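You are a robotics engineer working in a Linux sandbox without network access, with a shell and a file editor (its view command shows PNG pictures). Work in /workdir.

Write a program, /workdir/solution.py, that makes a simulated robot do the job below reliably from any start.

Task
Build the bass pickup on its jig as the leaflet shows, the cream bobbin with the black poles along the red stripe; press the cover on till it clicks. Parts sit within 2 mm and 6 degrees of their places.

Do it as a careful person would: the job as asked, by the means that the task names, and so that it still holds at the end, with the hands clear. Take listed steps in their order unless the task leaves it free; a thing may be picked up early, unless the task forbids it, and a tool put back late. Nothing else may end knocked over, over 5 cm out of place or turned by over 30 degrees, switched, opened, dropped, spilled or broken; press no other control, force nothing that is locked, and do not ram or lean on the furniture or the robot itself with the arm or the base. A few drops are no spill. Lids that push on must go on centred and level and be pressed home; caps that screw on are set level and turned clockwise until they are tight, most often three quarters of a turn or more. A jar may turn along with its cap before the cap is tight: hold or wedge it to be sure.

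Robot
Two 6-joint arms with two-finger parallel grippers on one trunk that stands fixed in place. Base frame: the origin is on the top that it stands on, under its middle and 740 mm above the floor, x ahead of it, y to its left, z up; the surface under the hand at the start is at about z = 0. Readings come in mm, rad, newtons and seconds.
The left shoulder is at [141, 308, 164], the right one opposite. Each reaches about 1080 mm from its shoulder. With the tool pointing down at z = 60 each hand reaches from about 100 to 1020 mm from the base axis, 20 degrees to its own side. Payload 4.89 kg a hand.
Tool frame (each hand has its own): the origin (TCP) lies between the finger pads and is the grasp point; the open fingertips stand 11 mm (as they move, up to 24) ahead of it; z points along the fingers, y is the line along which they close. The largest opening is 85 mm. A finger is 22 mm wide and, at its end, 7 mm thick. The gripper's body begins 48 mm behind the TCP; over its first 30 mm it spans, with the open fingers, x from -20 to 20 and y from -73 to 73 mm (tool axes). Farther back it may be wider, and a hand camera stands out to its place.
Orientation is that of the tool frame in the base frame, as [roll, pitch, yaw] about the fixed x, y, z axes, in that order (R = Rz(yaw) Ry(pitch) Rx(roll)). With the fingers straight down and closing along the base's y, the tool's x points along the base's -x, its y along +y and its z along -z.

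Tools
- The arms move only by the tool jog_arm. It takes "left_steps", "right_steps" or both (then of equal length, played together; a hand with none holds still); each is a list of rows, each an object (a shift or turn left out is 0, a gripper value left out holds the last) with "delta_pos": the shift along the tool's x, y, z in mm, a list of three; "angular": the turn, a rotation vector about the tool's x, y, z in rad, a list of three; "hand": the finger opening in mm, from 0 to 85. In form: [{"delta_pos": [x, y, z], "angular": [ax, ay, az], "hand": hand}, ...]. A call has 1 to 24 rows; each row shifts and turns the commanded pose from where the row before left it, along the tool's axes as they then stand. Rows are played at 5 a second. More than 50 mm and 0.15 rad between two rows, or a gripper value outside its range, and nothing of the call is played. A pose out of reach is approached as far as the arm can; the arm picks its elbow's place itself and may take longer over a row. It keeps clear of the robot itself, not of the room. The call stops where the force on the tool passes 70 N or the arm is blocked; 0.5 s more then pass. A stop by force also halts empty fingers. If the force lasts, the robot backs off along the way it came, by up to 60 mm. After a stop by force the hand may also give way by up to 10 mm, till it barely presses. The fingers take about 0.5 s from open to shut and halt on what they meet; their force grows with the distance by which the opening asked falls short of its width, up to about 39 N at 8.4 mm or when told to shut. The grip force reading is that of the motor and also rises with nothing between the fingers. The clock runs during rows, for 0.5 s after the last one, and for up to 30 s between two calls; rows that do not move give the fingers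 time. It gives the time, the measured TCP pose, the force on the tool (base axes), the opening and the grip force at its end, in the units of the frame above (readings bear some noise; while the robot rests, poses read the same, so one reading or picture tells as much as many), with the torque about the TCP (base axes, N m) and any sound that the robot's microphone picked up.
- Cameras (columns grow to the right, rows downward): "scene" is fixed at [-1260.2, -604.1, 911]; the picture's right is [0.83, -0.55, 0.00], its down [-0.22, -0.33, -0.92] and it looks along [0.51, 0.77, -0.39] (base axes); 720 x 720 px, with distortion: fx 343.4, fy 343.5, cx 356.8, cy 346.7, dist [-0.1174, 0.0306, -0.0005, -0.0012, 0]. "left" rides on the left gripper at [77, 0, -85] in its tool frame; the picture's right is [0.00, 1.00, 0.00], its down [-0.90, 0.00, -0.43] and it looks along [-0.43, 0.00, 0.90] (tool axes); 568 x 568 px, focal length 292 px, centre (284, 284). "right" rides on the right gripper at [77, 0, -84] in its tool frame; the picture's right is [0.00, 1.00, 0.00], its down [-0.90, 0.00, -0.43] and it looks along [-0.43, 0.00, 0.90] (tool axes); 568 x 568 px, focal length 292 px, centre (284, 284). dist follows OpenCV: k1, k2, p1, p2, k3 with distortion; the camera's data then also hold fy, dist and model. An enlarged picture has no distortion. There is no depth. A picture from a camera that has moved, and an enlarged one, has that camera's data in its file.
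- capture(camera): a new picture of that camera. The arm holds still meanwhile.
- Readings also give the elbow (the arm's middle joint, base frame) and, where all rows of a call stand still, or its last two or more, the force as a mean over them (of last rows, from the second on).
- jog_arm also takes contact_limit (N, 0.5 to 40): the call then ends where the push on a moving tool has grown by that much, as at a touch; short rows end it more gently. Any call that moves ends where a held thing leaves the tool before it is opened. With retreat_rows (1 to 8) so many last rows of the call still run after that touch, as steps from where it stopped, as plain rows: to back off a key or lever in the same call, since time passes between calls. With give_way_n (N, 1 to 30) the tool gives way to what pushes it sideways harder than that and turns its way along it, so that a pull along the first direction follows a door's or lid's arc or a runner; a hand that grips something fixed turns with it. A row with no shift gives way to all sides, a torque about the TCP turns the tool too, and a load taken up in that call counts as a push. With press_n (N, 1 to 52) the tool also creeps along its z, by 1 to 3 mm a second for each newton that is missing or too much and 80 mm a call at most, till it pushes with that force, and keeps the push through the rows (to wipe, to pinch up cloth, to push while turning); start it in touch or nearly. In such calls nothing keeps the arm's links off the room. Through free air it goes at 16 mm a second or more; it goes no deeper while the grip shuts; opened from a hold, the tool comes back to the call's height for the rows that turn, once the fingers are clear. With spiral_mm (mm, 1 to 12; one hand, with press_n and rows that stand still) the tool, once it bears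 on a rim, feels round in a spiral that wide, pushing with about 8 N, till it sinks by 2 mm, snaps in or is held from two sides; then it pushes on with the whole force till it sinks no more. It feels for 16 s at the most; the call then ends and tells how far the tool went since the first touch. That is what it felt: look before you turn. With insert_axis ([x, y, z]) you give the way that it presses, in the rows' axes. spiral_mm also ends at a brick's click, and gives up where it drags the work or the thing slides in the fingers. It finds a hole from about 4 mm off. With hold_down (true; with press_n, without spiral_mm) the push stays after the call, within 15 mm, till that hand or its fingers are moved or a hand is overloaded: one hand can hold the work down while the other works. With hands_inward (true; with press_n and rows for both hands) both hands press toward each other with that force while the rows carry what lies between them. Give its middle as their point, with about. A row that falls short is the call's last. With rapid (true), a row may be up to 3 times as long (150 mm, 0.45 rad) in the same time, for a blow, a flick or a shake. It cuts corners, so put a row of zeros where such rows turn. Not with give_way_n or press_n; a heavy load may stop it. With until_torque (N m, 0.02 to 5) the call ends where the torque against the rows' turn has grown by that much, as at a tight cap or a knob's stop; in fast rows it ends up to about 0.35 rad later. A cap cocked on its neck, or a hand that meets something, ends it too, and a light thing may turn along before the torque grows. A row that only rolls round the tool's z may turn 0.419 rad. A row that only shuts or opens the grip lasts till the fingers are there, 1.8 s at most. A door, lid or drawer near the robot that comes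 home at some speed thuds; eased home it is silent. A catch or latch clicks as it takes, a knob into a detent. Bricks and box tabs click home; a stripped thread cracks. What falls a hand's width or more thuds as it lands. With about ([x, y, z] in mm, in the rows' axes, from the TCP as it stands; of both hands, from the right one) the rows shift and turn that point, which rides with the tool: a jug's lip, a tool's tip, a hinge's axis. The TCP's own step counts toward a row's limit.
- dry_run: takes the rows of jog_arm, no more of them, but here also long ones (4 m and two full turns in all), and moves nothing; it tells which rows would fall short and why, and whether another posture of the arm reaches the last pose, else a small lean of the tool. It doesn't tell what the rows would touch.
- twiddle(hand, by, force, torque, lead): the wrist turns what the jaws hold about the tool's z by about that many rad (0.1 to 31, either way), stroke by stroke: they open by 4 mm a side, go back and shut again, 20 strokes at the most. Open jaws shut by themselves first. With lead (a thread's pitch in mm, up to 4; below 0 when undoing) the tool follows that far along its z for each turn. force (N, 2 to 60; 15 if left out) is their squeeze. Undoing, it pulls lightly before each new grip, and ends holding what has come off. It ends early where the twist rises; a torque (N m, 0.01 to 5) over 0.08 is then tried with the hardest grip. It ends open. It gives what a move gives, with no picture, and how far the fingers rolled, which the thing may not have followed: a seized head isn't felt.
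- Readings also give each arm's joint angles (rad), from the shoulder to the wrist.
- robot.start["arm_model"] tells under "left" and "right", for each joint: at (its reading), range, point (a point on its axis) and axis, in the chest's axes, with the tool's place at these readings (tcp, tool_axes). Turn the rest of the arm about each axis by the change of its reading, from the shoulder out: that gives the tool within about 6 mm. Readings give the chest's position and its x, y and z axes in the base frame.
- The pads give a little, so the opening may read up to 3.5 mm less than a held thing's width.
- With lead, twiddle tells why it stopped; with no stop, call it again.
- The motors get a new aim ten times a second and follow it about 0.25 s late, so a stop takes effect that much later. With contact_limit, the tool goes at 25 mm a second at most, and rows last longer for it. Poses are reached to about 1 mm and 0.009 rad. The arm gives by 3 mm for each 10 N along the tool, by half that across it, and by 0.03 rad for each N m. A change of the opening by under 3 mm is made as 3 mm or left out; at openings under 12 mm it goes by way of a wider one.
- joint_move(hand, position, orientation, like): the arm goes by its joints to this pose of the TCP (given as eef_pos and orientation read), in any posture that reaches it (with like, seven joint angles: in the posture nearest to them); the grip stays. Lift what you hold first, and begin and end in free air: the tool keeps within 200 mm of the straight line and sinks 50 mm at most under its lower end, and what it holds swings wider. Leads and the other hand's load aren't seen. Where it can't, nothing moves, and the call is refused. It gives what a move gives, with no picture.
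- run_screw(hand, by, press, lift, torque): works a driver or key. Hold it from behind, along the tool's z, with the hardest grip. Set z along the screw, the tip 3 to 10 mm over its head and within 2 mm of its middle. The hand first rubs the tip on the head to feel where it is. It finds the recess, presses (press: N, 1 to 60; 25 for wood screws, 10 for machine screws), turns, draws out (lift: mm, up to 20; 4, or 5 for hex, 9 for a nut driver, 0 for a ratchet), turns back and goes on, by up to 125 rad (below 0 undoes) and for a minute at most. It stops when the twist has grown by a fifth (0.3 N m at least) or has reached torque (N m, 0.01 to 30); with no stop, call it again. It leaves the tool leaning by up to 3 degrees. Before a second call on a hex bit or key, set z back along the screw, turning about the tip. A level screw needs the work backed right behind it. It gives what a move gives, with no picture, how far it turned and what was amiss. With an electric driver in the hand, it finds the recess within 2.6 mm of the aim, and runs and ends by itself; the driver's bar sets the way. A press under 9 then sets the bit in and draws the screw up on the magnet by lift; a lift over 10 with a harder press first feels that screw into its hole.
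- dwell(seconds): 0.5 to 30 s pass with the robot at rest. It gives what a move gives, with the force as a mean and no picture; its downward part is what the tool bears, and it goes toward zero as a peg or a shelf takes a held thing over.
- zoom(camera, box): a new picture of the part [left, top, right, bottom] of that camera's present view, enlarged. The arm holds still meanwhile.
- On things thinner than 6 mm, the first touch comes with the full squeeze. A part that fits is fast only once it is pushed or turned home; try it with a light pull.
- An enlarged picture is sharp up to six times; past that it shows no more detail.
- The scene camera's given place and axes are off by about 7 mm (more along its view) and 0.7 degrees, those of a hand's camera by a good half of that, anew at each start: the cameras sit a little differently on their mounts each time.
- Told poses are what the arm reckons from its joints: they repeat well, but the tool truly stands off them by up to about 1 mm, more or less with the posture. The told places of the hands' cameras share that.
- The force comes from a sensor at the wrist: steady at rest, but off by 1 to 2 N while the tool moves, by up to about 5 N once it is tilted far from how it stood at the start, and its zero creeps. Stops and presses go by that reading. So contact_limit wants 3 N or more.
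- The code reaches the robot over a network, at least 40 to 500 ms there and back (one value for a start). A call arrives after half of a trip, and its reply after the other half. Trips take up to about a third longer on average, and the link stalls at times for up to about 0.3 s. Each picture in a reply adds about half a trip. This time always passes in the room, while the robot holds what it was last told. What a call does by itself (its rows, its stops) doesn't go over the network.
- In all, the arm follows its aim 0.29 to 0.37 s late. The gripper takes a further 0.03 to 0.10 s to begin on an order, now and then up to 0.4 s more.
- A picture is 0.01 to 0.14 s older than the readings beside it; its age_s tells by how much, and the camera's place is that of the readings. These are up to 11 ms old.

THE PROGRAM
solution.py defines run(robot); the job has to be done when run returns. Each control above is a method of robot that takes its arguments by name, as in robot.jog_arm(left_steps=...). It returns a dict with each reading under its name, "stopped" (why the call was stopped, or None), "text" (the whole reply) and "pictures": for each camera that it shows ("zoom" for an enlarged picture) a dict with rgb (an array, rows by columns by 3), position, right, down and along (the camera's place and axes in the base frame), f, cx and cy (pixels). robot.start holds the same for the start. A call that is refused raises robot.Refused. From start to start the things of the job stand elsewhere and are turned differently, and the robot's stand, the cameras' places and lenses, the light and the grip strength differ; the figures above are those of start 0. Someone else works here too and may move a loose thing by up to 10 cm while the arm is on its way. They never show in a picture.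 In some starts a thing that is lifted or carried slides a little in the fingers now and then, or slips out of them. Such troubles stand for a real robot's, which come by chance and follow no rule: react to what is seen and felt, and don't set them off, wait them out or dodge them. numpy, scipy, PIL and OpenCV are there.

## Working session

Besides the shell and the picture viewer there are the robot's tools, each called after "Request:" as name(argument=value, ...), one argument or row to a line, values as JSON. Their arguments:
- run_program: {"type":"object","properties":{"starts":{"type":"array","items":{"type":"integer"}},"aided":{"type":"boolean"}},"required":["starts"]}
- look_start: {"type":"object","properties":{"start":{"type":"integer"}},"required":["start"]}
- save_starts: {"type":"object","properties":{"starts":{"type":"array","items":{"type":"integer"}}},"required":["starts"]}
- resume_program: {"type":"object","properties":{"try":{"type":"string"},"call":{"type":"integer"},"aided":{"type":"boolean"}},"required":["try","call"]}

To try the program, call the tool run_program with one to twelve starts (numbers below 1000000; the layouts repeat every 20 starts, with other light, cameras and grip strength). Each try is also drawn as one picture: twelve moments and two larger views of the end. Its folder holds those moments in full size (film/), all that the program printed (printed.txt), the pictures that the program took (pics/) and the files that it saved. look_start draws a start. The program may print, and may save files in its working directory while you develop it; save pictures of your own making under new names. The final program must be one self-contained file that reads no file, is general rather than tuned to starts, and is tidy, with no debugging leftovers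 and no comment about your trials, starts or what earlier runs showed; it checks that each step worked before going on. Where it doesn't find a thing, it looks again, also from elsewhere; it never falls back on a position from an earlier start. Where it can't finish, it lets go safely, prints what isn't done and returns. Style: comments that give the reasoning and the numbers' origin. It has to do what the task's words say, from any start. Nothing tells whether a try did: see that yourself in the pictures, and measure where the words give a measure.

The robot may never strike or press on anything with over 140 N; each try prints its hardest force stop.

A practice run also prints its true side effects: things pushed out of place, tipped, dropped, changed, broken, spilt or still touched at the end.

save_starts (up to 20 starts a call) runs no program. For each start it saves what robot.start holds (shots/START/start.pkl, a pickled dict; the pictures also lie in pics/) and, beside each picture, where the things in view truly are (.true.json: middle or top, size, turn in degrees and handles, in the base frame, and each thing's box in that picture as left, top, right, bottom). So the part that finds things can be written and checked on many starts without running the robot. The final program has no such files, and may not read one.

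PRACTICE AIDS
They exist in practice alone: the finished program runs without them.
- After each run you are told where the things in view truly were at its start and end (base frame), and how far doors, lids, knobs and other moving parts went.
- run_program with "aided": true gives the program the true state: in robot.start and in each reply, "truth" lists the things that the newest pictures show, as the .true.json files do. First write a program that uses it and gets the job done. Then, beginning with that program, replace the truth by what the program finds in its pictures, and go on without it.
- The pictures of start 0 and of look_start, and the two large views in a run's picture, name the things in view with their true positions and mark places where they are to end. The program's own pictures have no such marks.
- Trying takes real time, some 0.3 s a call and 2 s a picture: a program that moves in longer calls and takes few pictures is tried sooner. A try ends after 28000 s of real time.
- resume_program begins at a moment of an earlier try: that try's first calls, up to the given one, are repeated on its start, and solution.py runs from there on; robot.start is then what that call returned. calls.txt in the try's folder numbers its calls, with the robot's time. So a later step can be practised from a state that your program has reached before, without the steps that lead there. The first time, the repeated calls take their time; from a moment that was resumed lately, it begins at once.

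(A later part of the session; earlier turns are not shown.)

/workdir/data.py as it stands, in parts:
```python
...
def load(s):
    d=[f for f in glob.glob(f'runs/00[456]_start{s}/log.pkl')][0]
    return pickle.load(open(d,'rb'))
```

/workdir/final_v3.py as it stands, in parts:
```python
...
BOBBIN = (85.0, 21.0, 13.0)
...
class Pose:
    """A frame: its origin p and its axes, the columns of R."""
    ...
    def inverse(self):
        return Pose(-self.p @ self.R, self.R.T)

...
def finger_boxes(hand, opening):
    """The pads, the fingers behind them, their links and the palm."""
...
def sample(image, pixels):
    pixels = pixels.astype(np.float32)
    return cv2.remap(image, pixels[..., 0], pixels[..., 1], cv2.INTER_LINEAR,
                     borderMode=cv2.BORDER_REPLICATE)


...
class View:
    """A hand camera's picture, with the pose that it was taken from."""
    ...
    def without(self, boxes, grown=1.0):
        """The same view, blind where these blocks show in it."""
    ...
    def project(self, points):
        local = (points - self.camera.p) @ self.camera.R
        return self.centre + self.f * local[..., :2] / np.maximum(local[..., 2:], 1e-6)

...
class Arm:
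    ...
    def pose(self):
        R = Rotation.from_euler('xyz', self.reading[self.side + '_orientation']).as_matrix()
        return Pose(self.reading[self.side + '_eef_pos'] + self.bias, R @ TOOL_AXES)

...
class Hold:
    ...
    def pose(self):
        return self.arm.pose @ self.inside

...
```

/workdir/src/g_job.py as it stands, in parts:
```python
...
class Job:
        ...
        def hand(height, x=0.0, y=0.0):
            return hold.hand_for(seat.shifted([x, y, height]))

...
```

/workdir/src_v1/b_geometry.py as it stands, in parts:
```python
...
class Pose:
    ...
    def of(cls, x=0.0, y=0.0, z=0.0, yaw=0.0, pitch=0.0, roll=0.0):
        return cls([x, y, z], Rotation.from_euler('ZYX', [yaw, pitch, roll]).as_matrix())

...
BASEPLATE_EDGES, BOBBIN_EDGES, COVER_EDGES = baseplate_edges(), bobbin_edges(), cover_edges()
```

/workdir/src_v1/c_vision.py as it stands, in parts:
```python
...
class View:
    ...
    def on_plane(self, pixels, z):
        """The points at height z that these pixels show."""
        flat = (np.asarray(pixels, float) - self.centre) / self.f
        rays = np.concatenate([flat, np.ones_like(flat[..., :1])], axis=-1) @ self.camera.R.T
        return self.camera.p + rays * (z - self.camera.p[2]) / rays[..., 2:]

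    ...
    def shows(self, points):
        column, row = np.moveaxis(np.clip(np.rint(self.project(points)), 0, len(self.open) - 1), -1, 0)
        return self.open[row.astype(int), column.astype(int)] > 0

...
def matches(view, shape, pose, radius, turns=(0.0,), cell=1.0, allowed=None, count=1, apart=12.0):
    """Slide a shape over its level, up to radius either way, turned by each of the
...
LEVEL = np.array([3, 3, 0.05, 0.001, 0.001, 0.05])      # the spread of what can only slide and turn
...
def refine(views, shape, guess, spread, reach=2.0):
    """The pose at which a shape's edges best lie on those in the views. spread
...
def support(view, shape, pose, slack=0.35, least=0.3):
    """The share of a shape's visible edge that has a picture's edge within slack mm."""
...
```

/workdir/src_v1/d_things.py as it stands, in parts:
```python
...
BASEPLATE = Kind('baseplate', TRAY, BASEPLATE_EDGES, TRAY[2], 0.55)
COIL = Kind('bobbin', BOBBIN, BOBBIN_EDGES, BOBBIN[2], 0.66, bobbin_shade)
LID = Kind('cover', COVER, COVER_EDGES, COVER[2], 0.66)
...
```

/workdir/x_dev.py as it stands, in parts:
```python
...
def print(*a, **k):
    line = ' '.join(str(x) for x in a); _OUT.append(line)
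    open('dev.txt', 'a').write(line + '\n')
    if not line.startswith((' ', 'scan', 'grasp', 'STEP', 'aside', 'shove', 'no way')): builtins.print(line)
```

```bash
cd /workdir; cat > t70.py <<'EOF'
# gather every close look at a bobbin from the logged runs
import glob,re,pickle,numpy as np
rows=[]
for d in sorted(glob.glob('runs/0[23]*/')):
    try: L=pickle.load(open(d+'log.pkl','rb')); T=open(d+'dev.txt').read().split('\n')
    except Exception as e: continue
    if L[-1]['tag']!='info': continue
    cal=L[-1]['cal']; step=None; pic=None
    for l in T:
        if l.startswith('STEP'): step=l.split()[1:4]
        m=re.match(r'\s+pic (\d+)',l)
        if m: pic=int(m.group(1))
        m=re.match(r'\s+again (bobbin|cover|baseplate) ([\d.]+) \[(.*?)\]',l)
        if m and L[pic]['hand'] in cal:
            rows.append(dict(tag='again',kind=m.group(1),run=d,step=int(step[0]),pic=pic,score=float(m.group(2)),six=np.array(m.group(3).split(),float),p=L[pic],cal=cal[L[pic]['hand']]))
        m=re.match(r'\s+(bobbin|cover|baseplate) ([\d.]+) ([\d.]+) \[(.*?)\]',l)
        if m and L[pic]['hand'] in cal:
            rows.append(dict(tag='scan',kind=m.group(1),run=d,step=int(step[0]) if step else -1,pic=pic,score=float(m.group(3)),six=np.array(m.group(4).split(),float),p=L[pic],cal=cal[L[pic]['hand']]))
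        m=re.match(r'\s+held ([\d.]+) \[(.*?)\] was \[(.*?)\]',l)
        if m and step and step[-1]!='pole' and int(step[0]) in (0,1,2,11):
            rows.append(dict(tag='held',kind={0:'baseplate',1:'bobbin',2:'bobbin',11:'cover'}[int(step[0])],run=d,step=int(step[0]),pic=pic,score=float(m.group(1)),six=np.array(m.group(2).split(),float),p=L[pic],cal=cal[L[pic]['hand']]))
pickle.dump(rows,open('flats.pkl','wb'))
import collections
print(collections.Counter((r['tag'],r['kind']) for r in rows))
print(sorted(set(r['run'] for r in rows)))
EOF
python3 t70.py; sed -n 60,95p src/b_geometry.py; grep -n "def look" -A22 src/e_arm.py; cat mont.py
```

```text
Counter({('scan', 'bobbin'): 690, ('held', 'cover'): 431, ('held', 'bobbin'): 339, ('again', 'bobbin'): 323, ('again', 'cover'): 250, ('again', 'baseplate'): 155, ('scan', 'cover'): 147, ('scan', 'baseplate'): 130, ('held', 'baseplate'): 128})
['runs/020_start40/', 'runs/020_start41/', 'runs/020_start42/', 'runs/020_start44/', 'runs/020_start50/', 'runs/020_start51/', 'runs/021_start45/', 'runs/021_start47/', 'runs/021_start48/', 'runs/021_start49/', 'runs/021_start53/', 'runs/021_start54/', 'runs/023_start49/', 'runs/023_start55/', 'runs/023_start56/', 'runs/023_start57/', 'runs/023_start58/', 'runs/023_start59/', 'runs/024_start60/', 'runs/024_start61/', 'runs/024_start62/', 'runs/024_start63/', 'runs/024_start64/', 'runs/024_start65/', 'runs/024_start66/', 'runs/024_start67/', 'runs/024_start68/', 'runs/024_start69/', 'runs/024_start70/', 'runs/024_start71/', 'runs/026_start15/', 'runs/026_start3/', 'runs/027_start72/', 'runs/027_start73/', 'runs/027_start74/', 'runs/027_start75/', 'runs/027_start76/', 'runs/027_start77/', 'runs/027_start78/', 'runs/027_start79/', 'runs/027_start83/', 'runs/027_start90/', 'runs/027_start91/',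 'runs/027_start92/', 'runs/028_start100/', 'runs/028_start101/', 'runs/028_start102/', 'runs/028_start104/', 'runs/028_start105/', 'runs/028_start106/', 'runs/028_start107/', 'runs/028_start108/', 'runs/029_start105/', 'runs/029_start107/', 'runs/029_start109/', 'runs/030_start102/', 'runs/030_start105/', 'runs/030_start109/', 'runs/031_start102/', 'runs/031_start105/', 'runs/031_start109/', 'runs/032_start102/', 'runs/032_start105/', 'runs/032_start109/', 'runs/033_start102/', 'runs/033_start105/', 'runs/033_start109/', 'runs/037_start222/']
def arc(x, y, z, radius, count, start=0.0, sweep=2 * math.pi):
    angle = start + sweep * (np.arange(count) + 0.5) / count
    cos, sin, way = np.cos(angle), np.sin(angle), np.sign(sweep)
    return np.stack([x + radius * cos, y + radius * sin, np.full(count, z),
                     -way * sin, way * cos, np.zeros(count)], axis=1)


def hole(x, y, z, diameter, count=16):
    return arc(x, y, z, diameter / 2, count, sweep=-2 * math.pi)


def rectangle(x, y, z, length, width, spacing=2.0):
    """A negative width makes it run clockwise."""
    corners = [(x + i * length / 2, y + j * width / 2, z)
               for i, j in ((-1, -1), (1, -1), (1, 1), (-1, 1))]
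    return np.vstack([segment(corners[i - 1], corners[i], spacing) for i in range(4)])


def bobbin_edges():
    length, width, top = BOBBIN
    x, r = (length - width) / 2, width / 2
    return np.vstack([segment((-x, -r, top), (x, -r, top), 3), segment((x, r, top), (-x, r, top), 3),
                      arc(x, 0, top, r, 12, -math.pi / 2, math.pi),
                      arc(-x, 0, top, r, 12, math.pi / 2, math.pi)]
                     + [hole(at, 0, top, BOBBIN_HOLE) for at in HOLES])


def cover_edges():
    length, width, top = COVER
    return np.vstack([rectangle(0, 0, top, length, width, 3)]
                     + [hole(x, y, top, COVER_HOLE, 12) for x in HOLES for y in (-ROW, ROW)])


def baseplate_edges():
    length, width, top = TRAY
    edges = [rectangle(0, 0, top, length, width, 3)]
173:    def look(self, point=None, width=None):
174-        """A picture: all of it, or enlarged to so many mm around a point."""
175-        if point is None:
176-            return self.view_of(self.robot.capture(camera=self.side)['pictures'][self.side])
177-        x, y, z = (self.pose @ self.mount).nudged(self.correction).inverse() @ point
178-        f, cx, cy = (self.lens[key] / len(self.lens['rgb']) for key in ('f', 'cx', 'cy'))
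179-        # Off the picture's middle a thing is drawn longer.
180-        return self.zoom(cx + f * x / z, cy + f * y / z, f * width * math.hypot(x, y, z) / z ** 2)
import sys,glob,os
from PIL import Image, ImageDraw
run,lo,hi,W,out=sys.argv[1],int(sys.argv[2]),int(sys.argv[3]),int(sys.argv[4]),sys.argv[5]
num=lambda f:int(os.path.basename(f).split('_')[0])
fs=sorted((f for f in glob.glob('runs/%s/pics/*.png'%run) if lo<=num(f)<=hi and 'scene' not in f),key=num)
S=1900//W; H=(len(fs)+W-1)//W
m=Image.new('RGB',(W*S,H*S))
for i,f in enumerate(fs):
    im=Image.open(f).convert('RGB').resize((S,S),Image.LANCZOS)
    ImageDraw.Draw(im).text((4,4),str(num(f)),fill=(255,0,255))
    m.paste(im,((i%W)*S,(i//W)*S))
m.save(out); print(len(fs))
```

```bash
cd /workdir; cat > t71.py <<'EOF'
import pickle,numpy as np,cv2,json
from PIL import Image
from final_v3 import *
np.set_printoptions(precision=2,suppress=True,linewidth=170)
def six(p): return np.r_[p.p, np.degrees(Rotation.from_matrix(p.R).as_euler('ZYX'))]
def unsix(s): return Pose(np.array(s[:3]),Rotation.from_euler('ZYX',np.radians(s[3:])).as_matrix())
def vw(r):
    p=dict(r['p']); p['rgb']=cv2.imdecode(p['rgb'],1); v=View(p,r['cal']['correction']); v.hand=v.told@Pose(*r['cal']['mount']).inverse()
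    return v.without(finger_boxes(v.hand,p['opening']))
def view(run,n):
    j=json.load(open('runs/%s/pics/%03d_zoom.json'%(run,n))); j['rgb']=np.array(Image.open('runs/%s/pics/%03d_zoom.png'%(run,n)).convert('RGB'))
    j['position']=np.array(j['position']); return View(j,np.zeros(6))
def feats(v,pose):
    between=np.array([[[x,y,BOBBIN[2]] for x in (-19,0,19) for y in (-6,0,6)]])
    rgb=np.median(sample(v.rgb,v.project(pose@between))[0],axis=0)
    return rgb
if __name__=='__main__':
    R=pickle.load(open('flats.pkl','rb'))
    out=[]
    for r in R:
        if r['kind']!='bobbin' or r['tag']=='held' or r['score']<0.66: continue
        v=vw(r); pose=unsix(r['six']); rgb=feats(v,pose)
        T=[t for t in (r['p']['truth'] or []) if 'bobbin' in t['name'] and np.linalg.norm(np.array(t['centre'][:2])-pose.p[:2])<10]
        out.append((rgb.mean(),np.log(rgb[0]/rgb[2]),r['tag'],T[0]['name'] if T else '?',r['run'],r['pic'],rgb, np.median(v.rgb.mean(-1)[v.open>0])))
    pickle.dump(out,open('bobcol.pkl','wb'))
    import collections
    print(collections.Counter((o[2],o[3]) for o in out))
    for name in sorted(set(o[3] for o in out)):
        for tag in ('scan','again'):
            a=np.array([(o[0],o[1]) for o in out if o[3]==name and o[2]==tag])
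            if len(a): print(name,tag,'grey',np.percentile(a[:,0],[0,1,5,50,95,99,100]),'r/b',np.percentile(a[:,1],[0,1,5,50,95,99,100]))
    for o in sorted(out,key=lambda o:o[0]):
        if 68<o[0]<125: print('%.0f %.2f'%o[:2],*o[2:])
EOF
python3 t71.py; python3 mont.py 040_start522 100 160 6 m1.png
```

```text
Counter({('again', 'cream wound bobbin'): 164, ('again', 'black wound bobbin'): 153, ('scan', 'cream wound bobbin'): 112, ('scan', 'black wound bobbin'): 108, ('scan', '?'): 1})
? scan grey [72.02 72.02 72.02 72.02 72.02 72.02 72.02] r/b [1.34 1.34 1.34 1.34 1.34 1.34 1.34]
black wound bobbin scan grey [27.95 31.87 35.26 41.78 55.28 57.38 71.12] r/b [0.   0.   0.09 0.24 0.34 0.38 0.43]
black wound bobbin again grey [19.31 19.81 25.39 41.43 69.05 74.21 81.08] r/b [0.01 0.03 0.06 0.22 0.38 0.49 0.54]
cream wound bobbin scan grey [140.9  151.1  172.78 207.92 240.15 251.71 254.47] r/b [0.   0.04 0.15 0.32 0.41 0.47 0.53]
cream wound bobbin again grey [ 92.69 103.83 114.84 170.54 217.59 240.02 243.15] r/b [0.15 0.16 0.23 0.38 0.48 0.54 0.61]
69 0.13 again black wound bobbin runs/027_start72/ 48 [72.94 68.94 64.12] 85.0
70 0.23 again black wound bobbin runs/027_start74/ 45 [77.93 69.27 61.68] 113.333336
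70 0.20 again black wound bobbin runs/023_start49/ 39 [77.78 69.87 63.41] 105.0
70 0.06 again black wound bobbin runs/033_start102/ 195 [73.06 69.06 69.  ] 98.666664
71 0.22 again black wound bobbin runs/021_start47/ 49 [78.66 70.44 63.19] 83.666664
71 0.10 scan black wound bobbin runs/027_start91/ 49 [74.38 71.35 67.62] 126.0
72 0.17 again black wound bobbin runs/027_start83/ 47 [78.08 71.19 65.61] 123.333336
72 1.34 scan ? runs/028_start102/ 467 [113.26  73.01  29.78] 86.666664
74 0.23 again black wound bobbin runs/027_start74/ 50 [82.88 73.26 65.83] 99.333336
74 0.24 again black wound bobbin runs/027_start74/ 46 [83.59 74.09 65.66] 104.0
81 0.25 again black wound bobbin runs/027_start92/ 47 [91.03 81.19 71.03] 91.333336
93 0.61 again cream wound bobbin runs/027_start79/ 40 [118.02  95.86  64.18] 56.0
103 0.47 again cream wound bobbin runs/021_start47/ 44 [125.75 104.72  78.34] 71.333336
104 0.45 again cream wound bobbin runs/027_start76/ 42 [127.25 104.72  81.1 ] 63.333332
105 0.44 again cream wound bobbin runs/023_start58/ 49 [127.03 106.82  81.82] 62.0
105 0.53 again cream wound bobbin runs/024_start61/ 38 [130.84 108.    76.84] 59.333332
106 0.51 again cream wound bobbin runs/024_start61/ 39 [130.23 110.62  78.5 ] 61.333332
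111 0.40 again cream wound bobbin runs/027_start72/ 43 [131.   113.62  88.03] 64.0
114 0.52 again cream wound bobbin runs/020_start41/ 44 [142.5  115.84  84.55] 59.666668
115 0.34 again cream wound bobbin runs/024_start63/ 47 [131.8  118.59  93.8 ] 91.0
115 0.45 again cream wound bobbin runs/020_start44/ 42 [140.33 116.53  89.58] 81.666664
116 0.51 again cream wound bobbin runs/020_start41/ 49 [144.22 118.22  86.22] 70.666664
117 0.39 again cream wound bobbin runs/024_start62/ 43 [138.05 121.    93.  ] 75.333336
118 0.56 again cream wound bobbin runs/027_start79/ 39 [147.   121.99  84.02] 64.333336
119 0.36 again cream wound bobbin runs/020_start51/ 40 [136.84 123.38  95.38] 97.333336
119 0.32 again cream wound bobbin runs/024_start64/ 43 [134.5  125.16  97.56] 77.666664
121 0.40 again cream wound bobbin runs/024_start67/ 39 [142.38 126.05  95.84] 82.333336
123 0.48 again cream wound bobbin runs/020_start42/ 45 [148.73 128.58  92.16] 68.666664
123 0.43 again cream wound bobbin runs/023_start58/ 48 [148.   126.05  96.31] 70.0
124 0.46 again cream wound bobbin runs/023_start56/ 43 [149.78 126.64  94.9 ] 78.333336
124 0.29 again cream wound bobbin runs/023_start57/ 42 [140.37 127.35 104.85] 75.666664
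125 0.46 again cream wound bobbin runs/027_start92/ 42 [150.44 129.53  94.53] 60.666668
21
```

```bash
cd /workdir; cat > t72.py <<'EOF'
from t71 import *
out=[o for o in pickle.load(open('bobcol.pkl','rb')) if o[3]!='?']
g=np.array([o[0] for o in out]); m=np.array([o[7] for o in out]); c=np.array(['cream' in o[3] for o in out])
for a in (0,0.25,0.5,0.6,0.75,1):
    s=np.log(g)-a*np.log(m); print(a,'black max %.2f cream min %.2f gap %.2f'%(s[~c].max(),s[c].min(),s[c].min()-s[~c].max()),'thr',np.exp((s[~c].max()+s[c].min())/2), np.sort(s[~c])[-4:],np.sort(s[c])[:4])
import glob
for f in sorted(glob.glob('runs/040_start522/pics/1[0-5]*_zoom.png')):
    n=int(f.split('/')[-1][:3]); v=view('040_start522',n)
    mid=v.on_plane(np.array([284,284.]),20)
    best=(0,None)
    if v.f>900: continue
    sc,pose=matches(v,BOBBIN_EDGES,Pose.of(*mid[:2],9),25,np.arange(36)*np.pi/36)[0]
    if sc>0.4: print(n,'%.2f'%sc,six(pose),feats(v,pose).mean(),np.median(v.rgb.mean(-1)))
EOF
python3 t72.py
```

```text
0 black max 4.40 cream min 4.53 gap 0.13 thr 86.69041 [4.27 4.3  4.31 4.4 ] [4.53 4.63 4.65 4.66]
0.25 black max 3.27 cream min 3.52 gap 0.26 thr 29.810474 [3.15 3.15 3.15 3.27] [3.52 3.57 3.61 3.61]
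0.5 black max 2.14 cream min 2.49 gap 0.35 thr 10.09621 [2.   2.01 2.05 2.14] [2.49 2.49 2.5  2.52]
0.6 black max 1.69 cream min 2.03 gap 0.34 thr 6.40787 [1.54 1.56 1.6  1.69] [2.03 2.04 2.06 2.06]
0.75 black max 1.01 cream min 1.34 gap 0.33 thr 3.240014 [0.86 0.9  0.94 1.01] [1.34 1.34 1.36 1.37]
1 black max -0.12 cream min 0.14 gap 0.26 thr 1.0124009 [-0.29 -0.21 -0.17 -0.12] [0.14 0.15 0.2  0.21]
124 0.87 [346.16  22.13   9.    85.     0.     0.  ] 99.0 57.666668
128 0.68 [395.75  23.22   9.    95.     0.     0.  ] 23.123697 65.333336
134 0.43 [340.73  49.56   9.    90.     0.     0.  ] 155.625 91.333336
135 0.41 [286.    38.56   9.    90.     0.     0.  ] 173.26172 98.666664
154 0.44 [289.54   6.8    9.    90.     0.     0.  ] 108.333336 97.666664
155 0.44 [288.98   5.08   9.    90.     0.     0.  ] 123.041664 87.333336
```

View /workdir/m1.png

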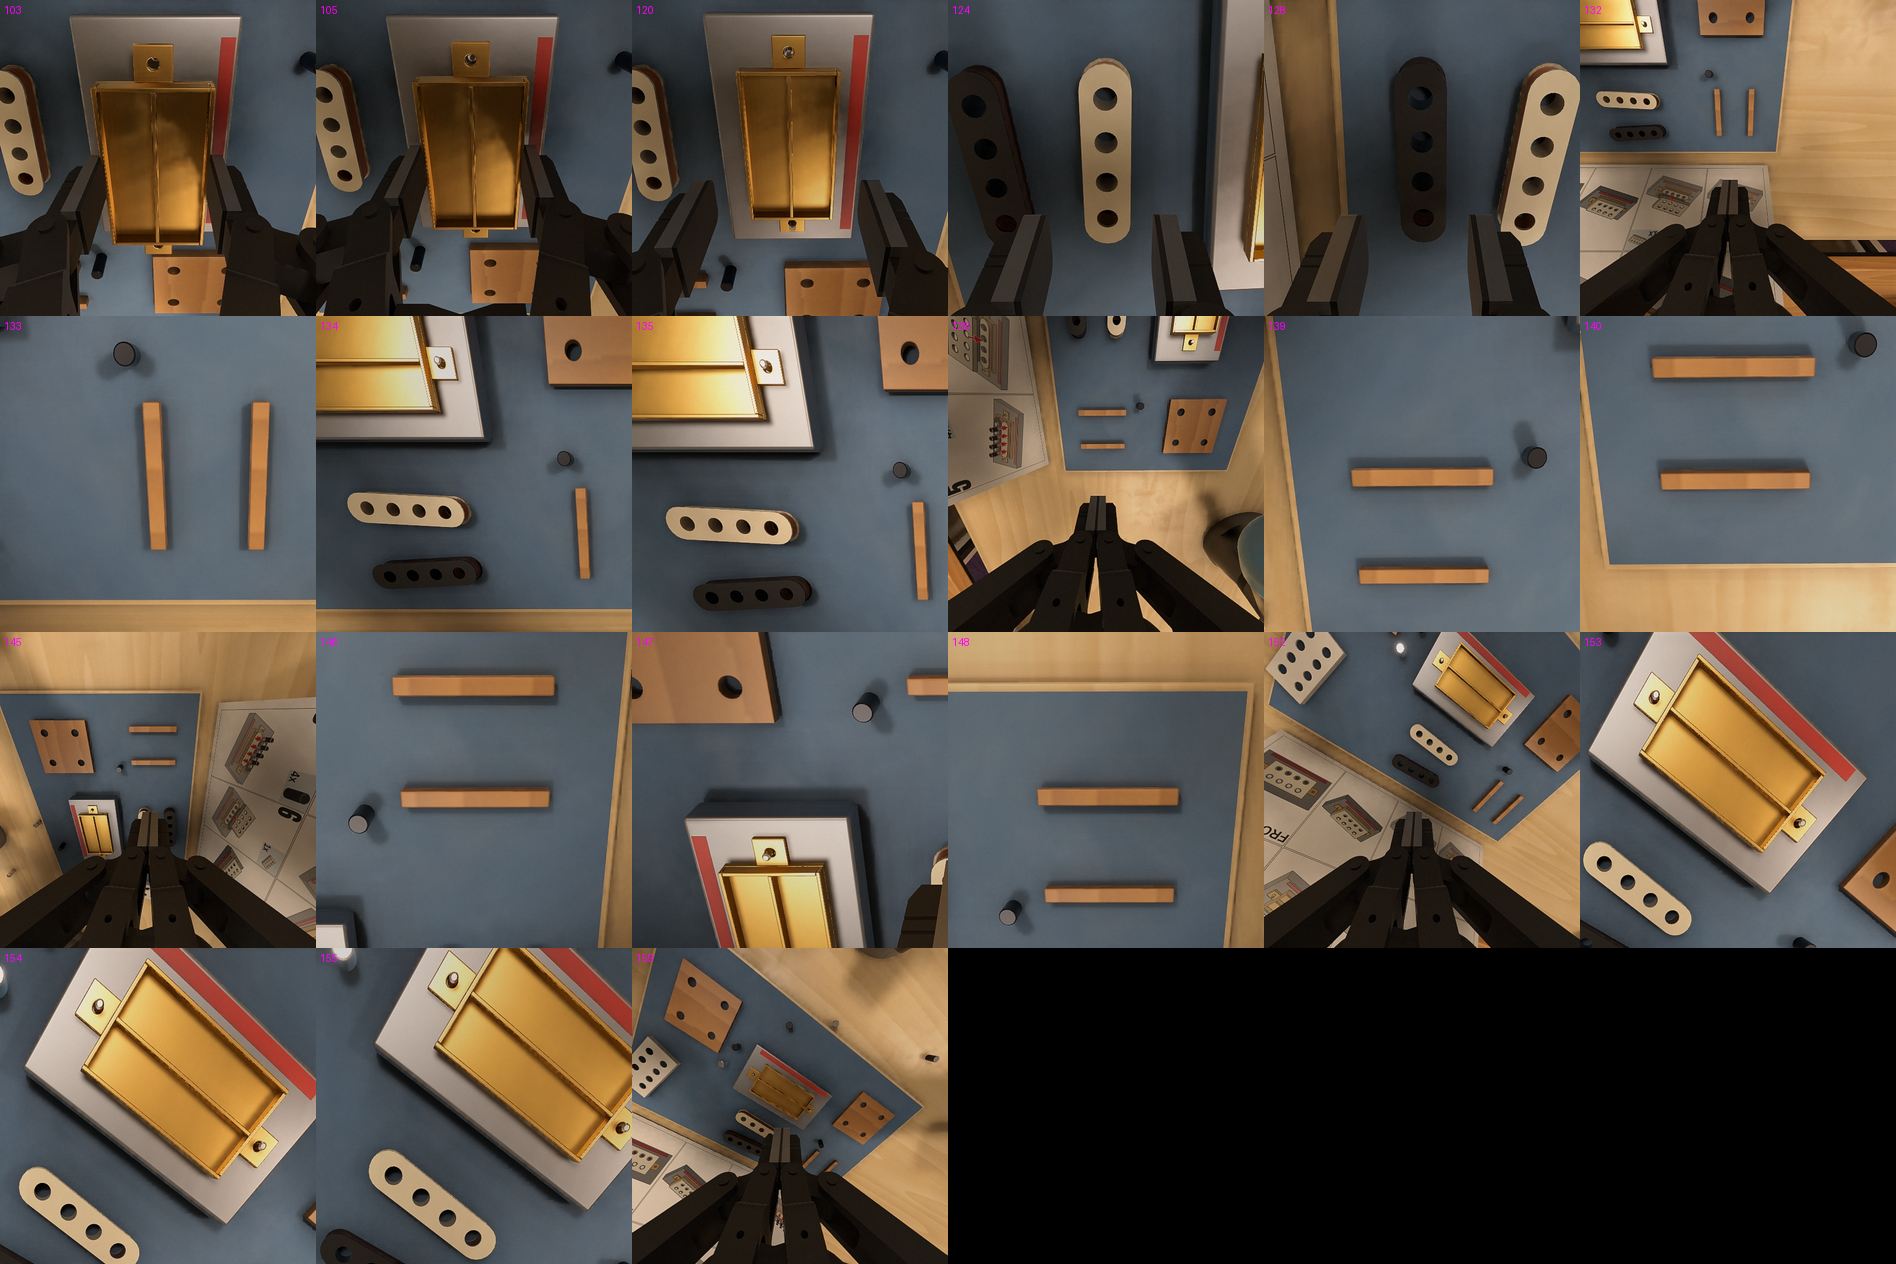

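```bash
cd /workdir; cat > t73.py <<'EOF'
from t71 import *
from multiprocessing import Pool
K={'bobbin':COIL,'cover':LID,'baseplate':BASEPLATE}
def ends(v,kind,pose,cut=19):
    out=[]
    for e in (-1,1):
        part=kind.edges[e*kind.edges[:,0]>cut]
        seen=v.shows(pose@part[:,:3]).mean()
        out.append(support(v,part,pose) if seen>=0.3 else np.nan)
    return out
R=[r for r in pickle.load(open('flats.pkl','rb')) if r['score']>0.5]
def one(i):
    r=R[i]; v=vw(r); kind=K[r['kind']]; pose=unsix(r['six'])
    if r['tag']=='held': pose=v.hand@pose
    T=[t for t in (r['p']['truth'] or []) if r['kind'] in t['name']]
    err=min([np.linalg.norm(np.array(t['centre'][:2])-pose.p[:2]) for t in T] or [99])
    res=[[support(v,kind.edges,pose),*ends(v,kind,pose)]]
    for s in (-38,-19,19,38):
        q=refine([v],kind.edges,pose@Pose.of(s),LEVEL,reach=1.0) if r['kind']!='baseplate' else pose
        res.append([support(v,kind.edges,q),*ends(v,kind,q)])
    return err,res
if __name__=='__main__':
    idx=[i for i,r in enumerate(R) if r['tag']!='held' or i%2==0]
    with Pool() as P: O=P.map(one,idx,chunksize=10)
    pickle.dump([({k:R[i][k] for k in ('tag','kind','run','pic','score','step')},*o) for i,o in zip(idx,O)],open('ends.pkl','wb'))
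EOF
time python3 t73.py; cat > t74.py <<'EOF'
import pickle,numpy as np,warnings
warnings.simplefilter('ignore')
np.set_printoptions(precision=2,suppress=True,linewidth=170)
D=pickle.load(open('ends.pkl','rb'))
for kind in ('bobbin','cover','baseplate'):
  for tag in ('scan','again','held'):
    rows=[d for d in D if d[0]['kind']==kind and d[0]['tag']==tag]
    good=[d for d in rows if d[1]<6]; bad=[d for d in rows if d[1]>=6]
    A=np.array([d[2] for d in good]); mn=np.nanmin(A[:,:,1:],axis=2)
    print(kind,tag,len(good),len(bad),'true all',np.percentile(A[:,0,0],[0,1,5,50]),'true minend',np.nanpercentile(mn[:,0],[0,1,5,50]),'one end hidden',np.isnan(A[:,0,1:]).any(1).mean().round(2))
    if kind!='baseplate':
        print('      alias all',np.percentile(A[:,1:,0].max(1),[50,95,100]),'alias minend',np.nanpercentile(np.nanmax(mn[:,1:],axis=1),[50,95,99,100]), 'gap',np.nanpercentile(mn[:,0]-np.nanmax(mn[:,1:],axis=1),[0,1,5,50]))
    for d in good:
        if np.nanmin(d[2][0][1:])<0.5: print('        low',d[0],'%.1f'%d[1],np.array(d[2][0]))
    if bad: print('      bad',np.array([[d[2][0][0],np.nanmin(d[2][0][1:])] for d in bad]).max(0), [(d[0]['run'][5:],d[0]['pic'],round(d[1]),np.array(d[2][0])) for d in bad if d[2][0][0]>0.6][:8])
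EOF
python3 t74.py
```

```text
bobbin scan 245 29 true all [0.49 0.51 0.52 0.98] true minend [0.39 0.42 0.47 0.94] one end hidden 0.0
      alias all [0.68 0.74 0.79] alias minend [0.25 0.72 0.79 0.89] gap [-0.19 -0.11  0.03  0.67]
        low {'tag': 'scan', 'kind': 'bobbin', 'run': 'runs/028_start102/', 'pic': 51, 'score': 0.53, 'step': 1} 4.1 [0.54 0.53 0.47]
        low {'tag': 'scan', 'kind': 'bobbin', 'run': 'runs/028_start102/', 'pic': 180, 'score': 0.52, 'step': 1} 1.3 [0.52 0.42 0.47]
        low {'tag': 'scan', 'kind': 'bobbin', 'run': 'runs/028_start102/', 'pic': 192, 'score': 0.52, 'step': 1} 3.7 [0.53 0.44 0.75]
        low {'tag': 'scan', 'kind': 'bobbin', 'run': 'runs/028_start102/', 'pic': 216, 'score': 0.52, 'step': 1} 4.5 [0.52 0.44 0.5 ]
        low {'tag': 'scan', 'kind': 'bobbin', 'run': 'runs/028_start102/', 'pic': 318, 'score': 0.52, 'step': 1} 1.0 [0.52 0.47 0.42]
        low {'tag': 'scan', 'kind': 'bobbin', 'run': 'runs/028_start102/', 'pic': 328, 'score': 0.51, 'step': 1} 1.5 [0.52 0.58 0.42]
        low {'tag': 'scan', 'kind': 'bobbin', 'run': 'runs/028_start102/', 'pic': 332, 'score': 0.51, 'step': 1} 0.6 [0.49 0.47 0.5 ]
        low {'tag': 'scan', 'kind': 'bobbin', 'run': 'runs/028_start102/', 'pic': 354, 'score': 0.55, 'step': 1} 1.3 [0.54 0.44 0.44]
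        low {'tag': 'scan', 'kind': 'bobbin', 'run': 'runs/028_start102/', 'pic': 450, 'score': 0.52, 'step': 1} 4.6 [0.52 0.44 0.5 ]
        low {'tag': 'scan', 'kind': 'bobbin', 'run': 'runs/028_start102/', 'pic': 477, 'score': 0.55, 'step': 1} 1.0 [0.56 0.47 0.53]
        low {'tag': 'scan', 'kind': 'bobbin', 'run': 'runs/028_start102/', 'pic': 487, 'score': 0.52, 'step': 1} 1.8 [0.52 0.53 0.39]
        low {'tag': 'scan', 'kind': 'bobbin', 'run': 'runs/028_start102/', 'pic': 599, 'score': 0.53, 'step': 1} 1.7 [0.55 0.42 0.61]
        low {'tag': 'scan', 'kind': 'bobbin', 'run': 'runs/028_start102/', 'pic': 619, 'score': 0.53, 'step': 1} 2.5 [0.55 0.53 0.44]
        low {'tag': 'scan', 'kind': 'bobbin', 'run': 'runs/028_start102/', 'pic': 635, 'score': 0.51, 'step': 1} 4.8 [0.52 0.5  0.42]
        low {'tag': 'scan', 'kind': 'bobbin', 'run': 'runs/028_start102/', 'pic': 772, 'score': 0.52, 'step': 1} 4.9 [0.5  0.47 0.5 ]
      bad [0.69 0.61] [('028_start102/', 467, 43, array([0.69, 0.58, 0.72]))]
bobbin again 317 1 true all [0.92 0.93 0.95 0.98] true minend [0.75 0.78 0.86 0.97] one end hidden 0.0
      alias all [0.69 0.75 0.78] alias minend [0.22 0.72 0.75 0.81] gap [0.06 0.23 0.28 0.72]
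      bad [0.52 0.44] []
bobbin held 169 0 true all [0.84 0.84 0.88 0.92] true minend [0.57 0.64 0.69 0.83] one end hidden 0.0
      alias all [0.69 0.76 0.84] alias minend [0.47 0.69 0.75 0.79] gap [-0.03  0.02  0.11  0.33]
cover scan 109 33 true all [0.79 0.81 0.87 0.95] true minend [0.77 0.77 0.86 0.95] one end hidden 0.0
      alias all [0.65 0.74 0.8 ] alias minend [0.21 0.77 0.79 0.8 ] gap [0.2  0.2  0.22 0.71]
      bad [0.8  0.61] [('021_start47/', 131, 18, array([0.73, 0.38, 0.8 ])), ('021_start47/', 132, 20, array([0.76, 0.79, 0.43])), ('021_start47/', 136, 18, array([0.67, 0.14, 0.79])), ('021_start47/', 140, 20, array([0.66, 0.77, 0.12])), ('021_start47/', 143, 18, array([0.67, 0.41, 0.65])), ('021_start47/', 144, 20, array([0.8 , 0.75, 0.4 ])), ('021_start47/', 147, 20, array([0.73, 0.79, 0.36])), ('021_start47/', 148, 18, array([0.72, 0.43, 0.77]))]
cover again 131 119 true all [0.64 0.65 0.9  0.97] true minend [0.61 0.67 0.88 0.96] one end hidden 0.0
      alias all [0.68 0.73 0.77] alias minend [0.36 0.8  0.82 0.88] gap [0.09 0.11 0.13 0.61]
      bad [0.79 0.57] [('021_start54/', 144, 20, array([0.68, 0.82, 0.29])), ('021_start54/', 145, 21, array([0.62, 0.8 , 0.41])), ('021_start54/', 154, 20, array([0.74, 0.75, 0.41])), ('021_start54/', 155, 20, array([0.77, 0.75, 0.5 ])), ('021_start54/', 156, 19, array([0.74, 0.77, 0.48])), ('021_start54/', 165, 20, array([0.74, 0.82, 0.34])), ('021_start54/', 166, 20, array([0.66, 0.7 , 0.38])), ('021_start54/', 167, 21, array([0.74, 0.79, 0.45]))]
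cover held 55 160 true all [0.94 0.94 0.95 0.97] true minend [0.89 0.9  0.91 0.96] one end hidden 0.0
      alias all [0.67 0.73 0.77] alias minend [0.34 0.78 0.86 0.9 ] gap [0.05 0.1  0.16 0.62]
      bad [0.74 0.57] [('021_start54/', 146, 20, array([0.72, 0.79, 0.46])), ('021_start54/', 148, 20, array([0.67, 0.79, 0.46])), ('021_start54/', 150, 20, array([0.68, 0.79, 0.46])), ('021_start54/', 152, 20, array([0.69, 0.79, 0.5 ])), ('021_start54/', 158, 20, array([0.69, 0.79, 0.46])), ('021_start54/', 160, 20, array([0.68, 0.79, 0.46])), ('021_start54/', 162, 20, array([0.68, 0.79, 0.5 ])), ('021_start54/', 164, 20, array([0.71, 0.8 , 0.48]))]
baseplate scan 130 0 true all [0.84 0.84 0.88 0.95] true minend [0.86 0.87 0.88 0.94] one end hidden 0.0
baseplate again 155 0 true all [0.83 0.85 0.87 0.95] true minend [0.82 0.84 0.88 0.94] one end hidden 0.0
baseplate held 64 0 true all [0.76 0.77 0.79 0.84] true minend [0.74 0.74 0.75 0.83] one end hidden 0.0
real	1m9.905s
user	2m14.513s
sys	0m0.893s
```

```bash
cd /workdir; python3 mont.py 040_start500 120 170 5 m2.png
```

```text
7
```

View /workdir/m2.png

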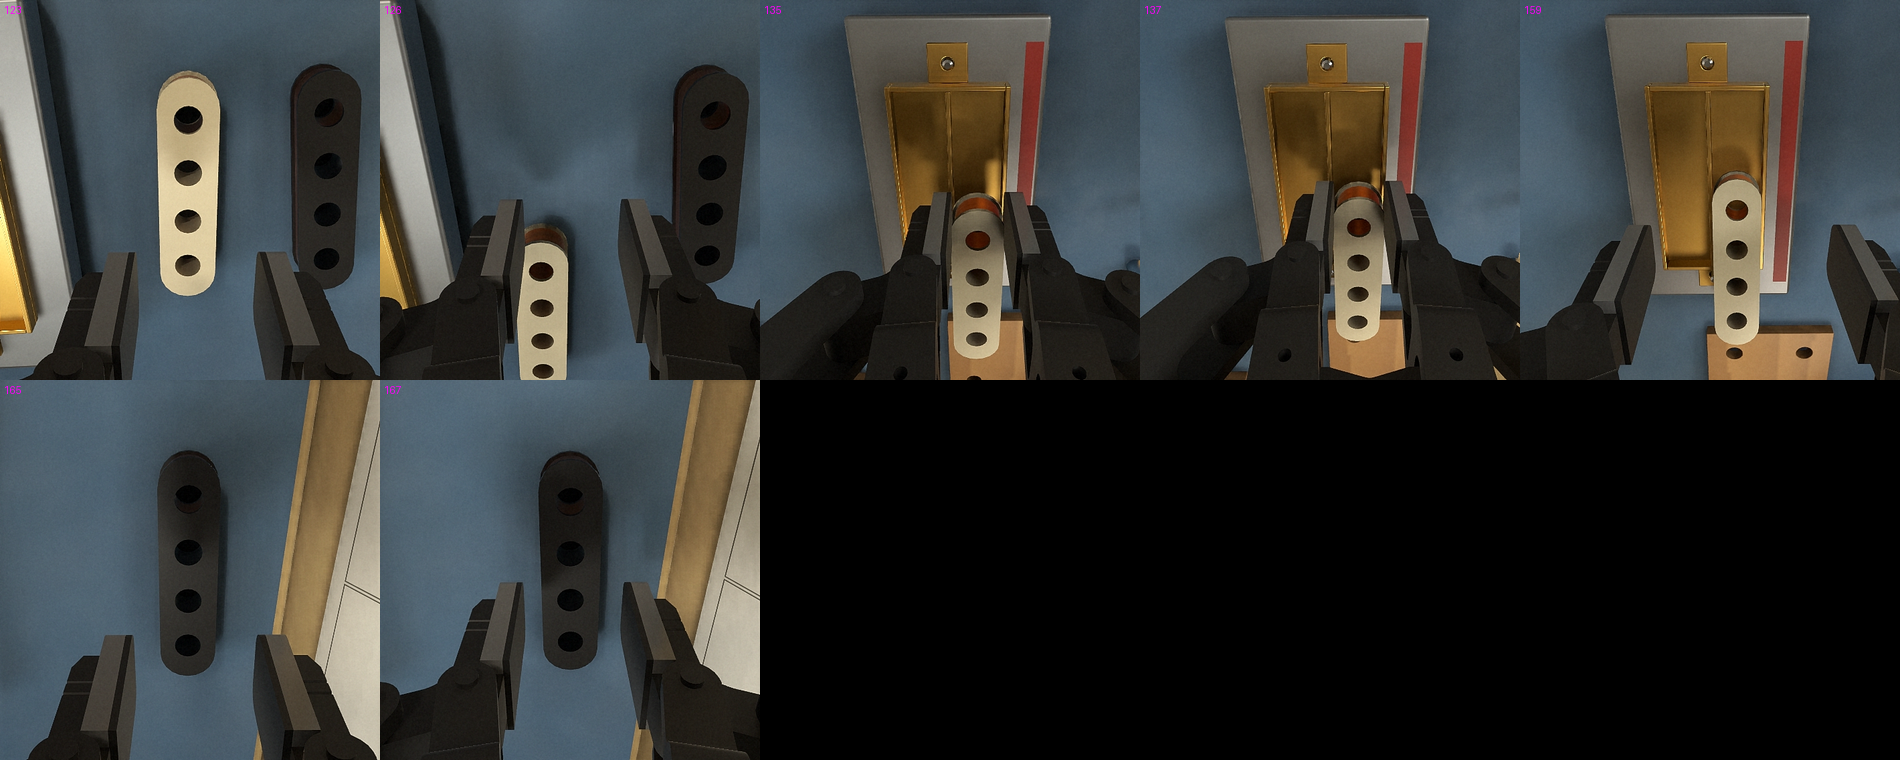

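```bash
cd /workdir; cat > t75.py <<'EOF'
import pickle,numpy as np,warnings,glob,re
warnings.simplefilter('ignore')
np.set_printoptions(precision=2,suppress=True,linewidth=170)
D=pickle.load(open('ends.pkl','rb'))
for kind in ('bobbin','cover'):
  for tag in ('scan','again','held'):
    good=[d for d in D if d[0]['kind']==kind and d[0]['tag']==tag and d[1]<6 and '028_start102' not in d[0]['run']]
    A=np.array([d[2] for d in good])[:,:,0]
    print(kind,tag,len(good),'true',np.percentile(A[:,0],[0,1,5,50]),'gap',np.percentile(A[:,0]-A[:,1:].max(1),[0,1,5,50]))
    for d in good:
        if d[2][0][0]<0.83: print('      ',d[0],np.array(d[2])[:,0])
    bad=[d for d in D if d[0]['kind']==kind and d[0]['tag']==tag and 15<d[1]<45]
    if bad:
        A=np.array([d[2] for d in bad])[:,:,0]; print('   aliased',len(bad),'own',np.percentile(A[:,0],[0,50,100]),'gain by shift',np.percentile(A[:,1:].max(1)-A[:,0],[0,5,50,100]))
S={}
for f in sorted(glob.glob('runs/0[23]*/dev.txt')):
    for l in open(f):
        if l.startswith('STEP'): step=int(l.split()[1])
        if l.startswith('   shown'): S.setdefault(step,[]).append((eval(l[9:]),f[5:-8]))
for s in (0,1,2,11):
    v=sorted((round(x[0][0],2),x[1]) for x in S[s]); print(s,len(v),v[:8],v[len(v)//2])
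EOF
python3 t75.py; grep -n "HOLES\b" src/a_head.py; sed -n 1,48p src/a_head.py; cat src/d_bench.py
```

```text
bobbin scan 203 true [0.77 0.82 0.88 0.98] gap [0.12 0.18 0.22 0.29]
       {'tag': 'scan', 'kind': 'bobbin', 'run': 'runs/020_start41/', 'pic': 12, 'score': 0.77, 'step': -1} [0.79 0.43 0.62 0.56 0.42]
       {'tag': 'scan', 'kind': 'bobbin', 'run': 'runs/027_start74/', 'pic': 48, 'score': 0.82, 'step': 2} [0.82 0.4  0.57 0.54 0.4 ]
       {'tag': 'scan', 'kind': 'bobbin', 'run': 'runs/028_start101/', 'pic': 48, 'score': 0.81, 'step': 2} [0.82 0.37 0.52 0.58 0.45]
       {'tag': 'scan', 'kind': 'bobbin', 'run': 'runs/028_start106/', 'pic': 48, 'score': 0.78, 'step': 1} [0.77 0.46 0.55 0.56 0.43]
   aliased 5 own [0.5  0.53 0.69] gain by shift [-0.12 -0.11 -0.07  0.04]
bobbin again 309 true [0.92 0.93 0.95 0.98] gap [0.19 0.2  0.23 0.29]
   aliased 1 own [0.52 0.52 0.52] gain by shift [0.08 0.08 0.08 0.08]
bobbin held 169 true [0.84 0.84 0.88 0.92] gap [0.12 0.15 0.17 0.23]
cover scan 108 true [0.79 0.81 0.87 0.95] gap [0.15 0.2  0.23 0.29]
       {'tag': 'scan', 'kind': 'cover', 'run': 'runs/020_start41/', 'pic': 7, 'score': 0.6, 'step': -1} [0.79 0.37 0.52 0.54 0.4 ]
       {'tag': 'scan', 'kind': 'cover', 'run': 'runs/027_start91/', 'pic': 7, 'score': 0.82, 'step': -1} [0.82 0.44 0.55 0.57 0.47]
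       {'tag': 'scan', 'kind': 'cover', 'run': 'runs/033_start109/', 'pic': 153, 'score': 0.82, 'step': 11} [0.81 0.47 0.53 0.59 0.53]
   aliased 31 own [0.51 0.68 0.8 ] gain by shift [0.05 0.09 0.24 0.34]
cover again 131 true [0.64 0.65 0.9  0.97] gap [0.08 0.13 0.22 0.29]
       {'tag': 'again', 'kind': 'cover', 'run': 'runs/021_start47/', 'pic': 120, 'score': 0.66, 'step': 11} [0.64 0.34 0.41 0.56 0.53]
       {'tag': 'again', 'kind': 'cover', 'run': 'runs/021_start47/', 'pic': 122, 'score': 0.64, 'step': 11} [0.65 0.31 0.39 0.52 0.49]
       {'tag': 'again', 'kind': 'cover', 'run': 'runs/021_start47/', 'pic': 222, 'score': 0.65, 'step': 11} [0.64 0.32 0.45 0.52 0.5 ]
       {'tag': 'again', 'kind': 'cover', 'run': 'runs/037_start222/', 'pic': 112, 'score': 0.82, 'step': 11} [0.81 0.43 0.54 0.58 0.49]
   aliased 119 own [0.6  0.72 0.79] gain by shift [0.02 0.19 0.25 0.38]
cover held 55 true [0.94 0.94 0.95 0.97] gap [0.19 0.19 0.24 0.31]
   aliased 160 own [0.61 0.7  0.74] gain by shift [0.06 0.19 0.24 0.29]
0 4 [(0.81, '033_start105'), (0.82, '037_start222'), (0.83, '033_start102'), (0.85, '033_start109')] (0.83, '033_start102')
1 4 [(0.94, '037_start222'), (0.95, '033_start109'), (0.98, '033_start105'), (1.0, '033_start102')] (0.98, '033_start105')
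2 4 [(0.91, '033_start102'), (0.92, '033_start109'), (0.95, '033_start105'), (0.95, '037_start222')] (0.95, '033_start105')
11 4 [(0.94, '037_start222'), (0.97, '033_start105'), (0.99, '033_start102'), (1.0, '033_start109')] (0.99, '033_start102')
37:HOLES = (-28.5, -9.5, 9.5, 28.5)    # along a bobbin
"""Build a bass pickup on its jig, in the leaflet's order.

    1. baseplate onto the jig's two pins
    2. both bobbins into its pockets, the cream one along the red stripe
    3. silver poles into the black bobbin, then black poles into the cream one
    4. cover on top, pressed till it clicks

Things are found by matching the edges of their known shapes in the pictures of
the hand cameras, which are first calibrated on the jig. Each part is looked at
again just before it is gripped, once more in the fingers, and when it is in
place; whatever is not where it should be is searched for anew.

Lengths are in mm, angles in rad, forces in N. Every frame, the hand's too, is
upright when its angles are zero: x ahead, y to the left, z up.
"""
import contextlib
import copy
import itertools
import math

import cv2
import numpy as np
from scipy.optimize import least_squares
from scipy.spatial.transform import Rotation

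# The workpieces, as measured in enlarged pictures. A part's frame lies in the
# middle of its underside, with x along its length.
TRAY = (89.5, 49.3, 9.0)        # baseplate without its ears
WALL, FLOOR = 2.0, 3.0
EAR_SPAN, EAR_WIDTH = 120.0, 16.0
EAR_HOLE = 4.8
BOBBIN = (85.0, 21.0, 13.0)
BOBBIN_HOLE = 9.7
COVER = (90.2, 49.8, 9.4)
COVER_HOLE = 10.6
POLE_RADIUS, POLE_LENGTH, POLE_CHAMFER = 4.75, 17.0, 0.7
HOLES = (-28.5, -9.5, 9.5, 28.5)    # along a bobbin
ROW = 11.8                      # a bobbin's distance from the pickup's middle

# The fixture. The jig's frame lies in the middle of its top, with x along the
# line of the pins and y away from the red stripe.
JIG = (139.0, 78.0)
JIG_TOP = 29.0                  # above the table
PIN_X, PIN_RADIUS, PIN_HEIGHT = 52.5, 2.0, 8.0
STRIPE = (120.0, 7.0)
STRIPE_Y, STRIPE_Z = -34.0, 0.4
BOARD_TOP = 9.0
DECK = JIG_TOP + FLOOR + BOBBIN[2]      # the top of the bobbins in their pockets


# --------------------------------------------------------------- the bench

class Bench:
    """All that stands fixed: the parts board with the jig, the leaflet and the mast.
    The figures are those of the board, measured from its jig."""

    BOARD = ((-230, -115), (230, 175))
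    LEVELS = (0.0, BOARD_TOP, 17.0, JIG_TOP)    # table, board, holders and rests, jig
    LEAFLET_FOOT = 188.0        # it leans away from there, 265 high over 193

    def __init__(self, jig):
        self.frame = Pose.of(*jig.p[:2], 0, jig.yaw)
        (x0, y0), (x1, y1) = self.BOARD

        def block(low, high):
            return Box(self.frame, low, high)

        self.board = block((x0, y0, -50), (x1, y1, BOARD_TOP))
        self.table = Box(Pose.of(), (-2000, -2000, -100), (2000, 2000, 0))
        self.rim = block((x0 + 1.5, y0 + 1.5, 0), (x1 - 1.5, y1 - 1.5, BOARD_TOP)).sides()
        self.holders = [block((side * 112.5, -72.5, BOARD_TOP), (side * 192.5, 7.5, 17)) for side in (-1, 1)]
        self.rests = [block((x - 4, 73, BOARD_TOP), (x + 4, 137, 17)) for x in (-179, -131)]
        slope = self.frame @ Pose.of(y=self.LEAFLET_FOOT, roll=math.atan2(265, 193))
        self.leaflet = Box(slope, (-245, 0, -150), (245, 330, 0))
        self.mast = [*round_block(Pose.of(), 58, 0, 45), *round_block(Pose.of(), 42, 0, 95),
                     Box(Pose.of(), (-70, -28, 90), (78, 28, 106)), Box(Pose.of(), (-30, -22, 100), (35, 22, 900))]
        self.put_jig(jig)

    def put_jig(self, pose, bobbins=False):
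        """The jig stands loose on the board. Once both bobbins are in, their top is ground too."""
        self.jig = Box(pose, (-JIG[0] / 2, -JIG[1] / 2, BOARD_TOP - JIG_TOP), (JIG[0] / 2, JIG[1] / 2, 0))
        x, y = BOBBIN[0] / 2, ROW + BOBBIN[1] / 2
        self.grounds = [self.table, self.board, self.jig, *self.holders,
                        *[Box(pose, (-x, -y, 0), (x, y, DECK - JIG_TOP))] * bobbins]
        self.fixtures = [self.jig, *self.holders, *self.rests, self.leaflet, *self.mast]
        # What of them has edges like a pole's: all but the bare tops, on which one may have been dropped.
        x, y = STRIPE[0] / 2, STRIPE[1] / 2
        self.clutter = [*self.rests, self.leaflet, *self.mast, *self.jig.sides(),
                        Box(pose, (-x, STRIPE_Y - y, 0), (x, STRIPE_Y + y, 0)),
                        *round_block(pose @ Pose.of(-PIN_X), PIN_RADIUS, 0, PIN_HEIGHT),
                        *round_block(pose @ Pose.of(PIN_X), PIN_RADIUS, 0, PIN_HEIGHT)]
        for holder in self.holders:
            self.clutter += holder.sides() + [Box(holder.pose, (x - 5, y - 5, 3), (x + 5, y + 5, 4))
                                              for x in (-22, 22) for y in (-22, 22)]

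    def ground(self, point):
        """The height that something at this place would rest on."""
        return max(box.top for box in self.grounds if box.distance(np.array([*point[:2], box.top - 1])) < 0)
```

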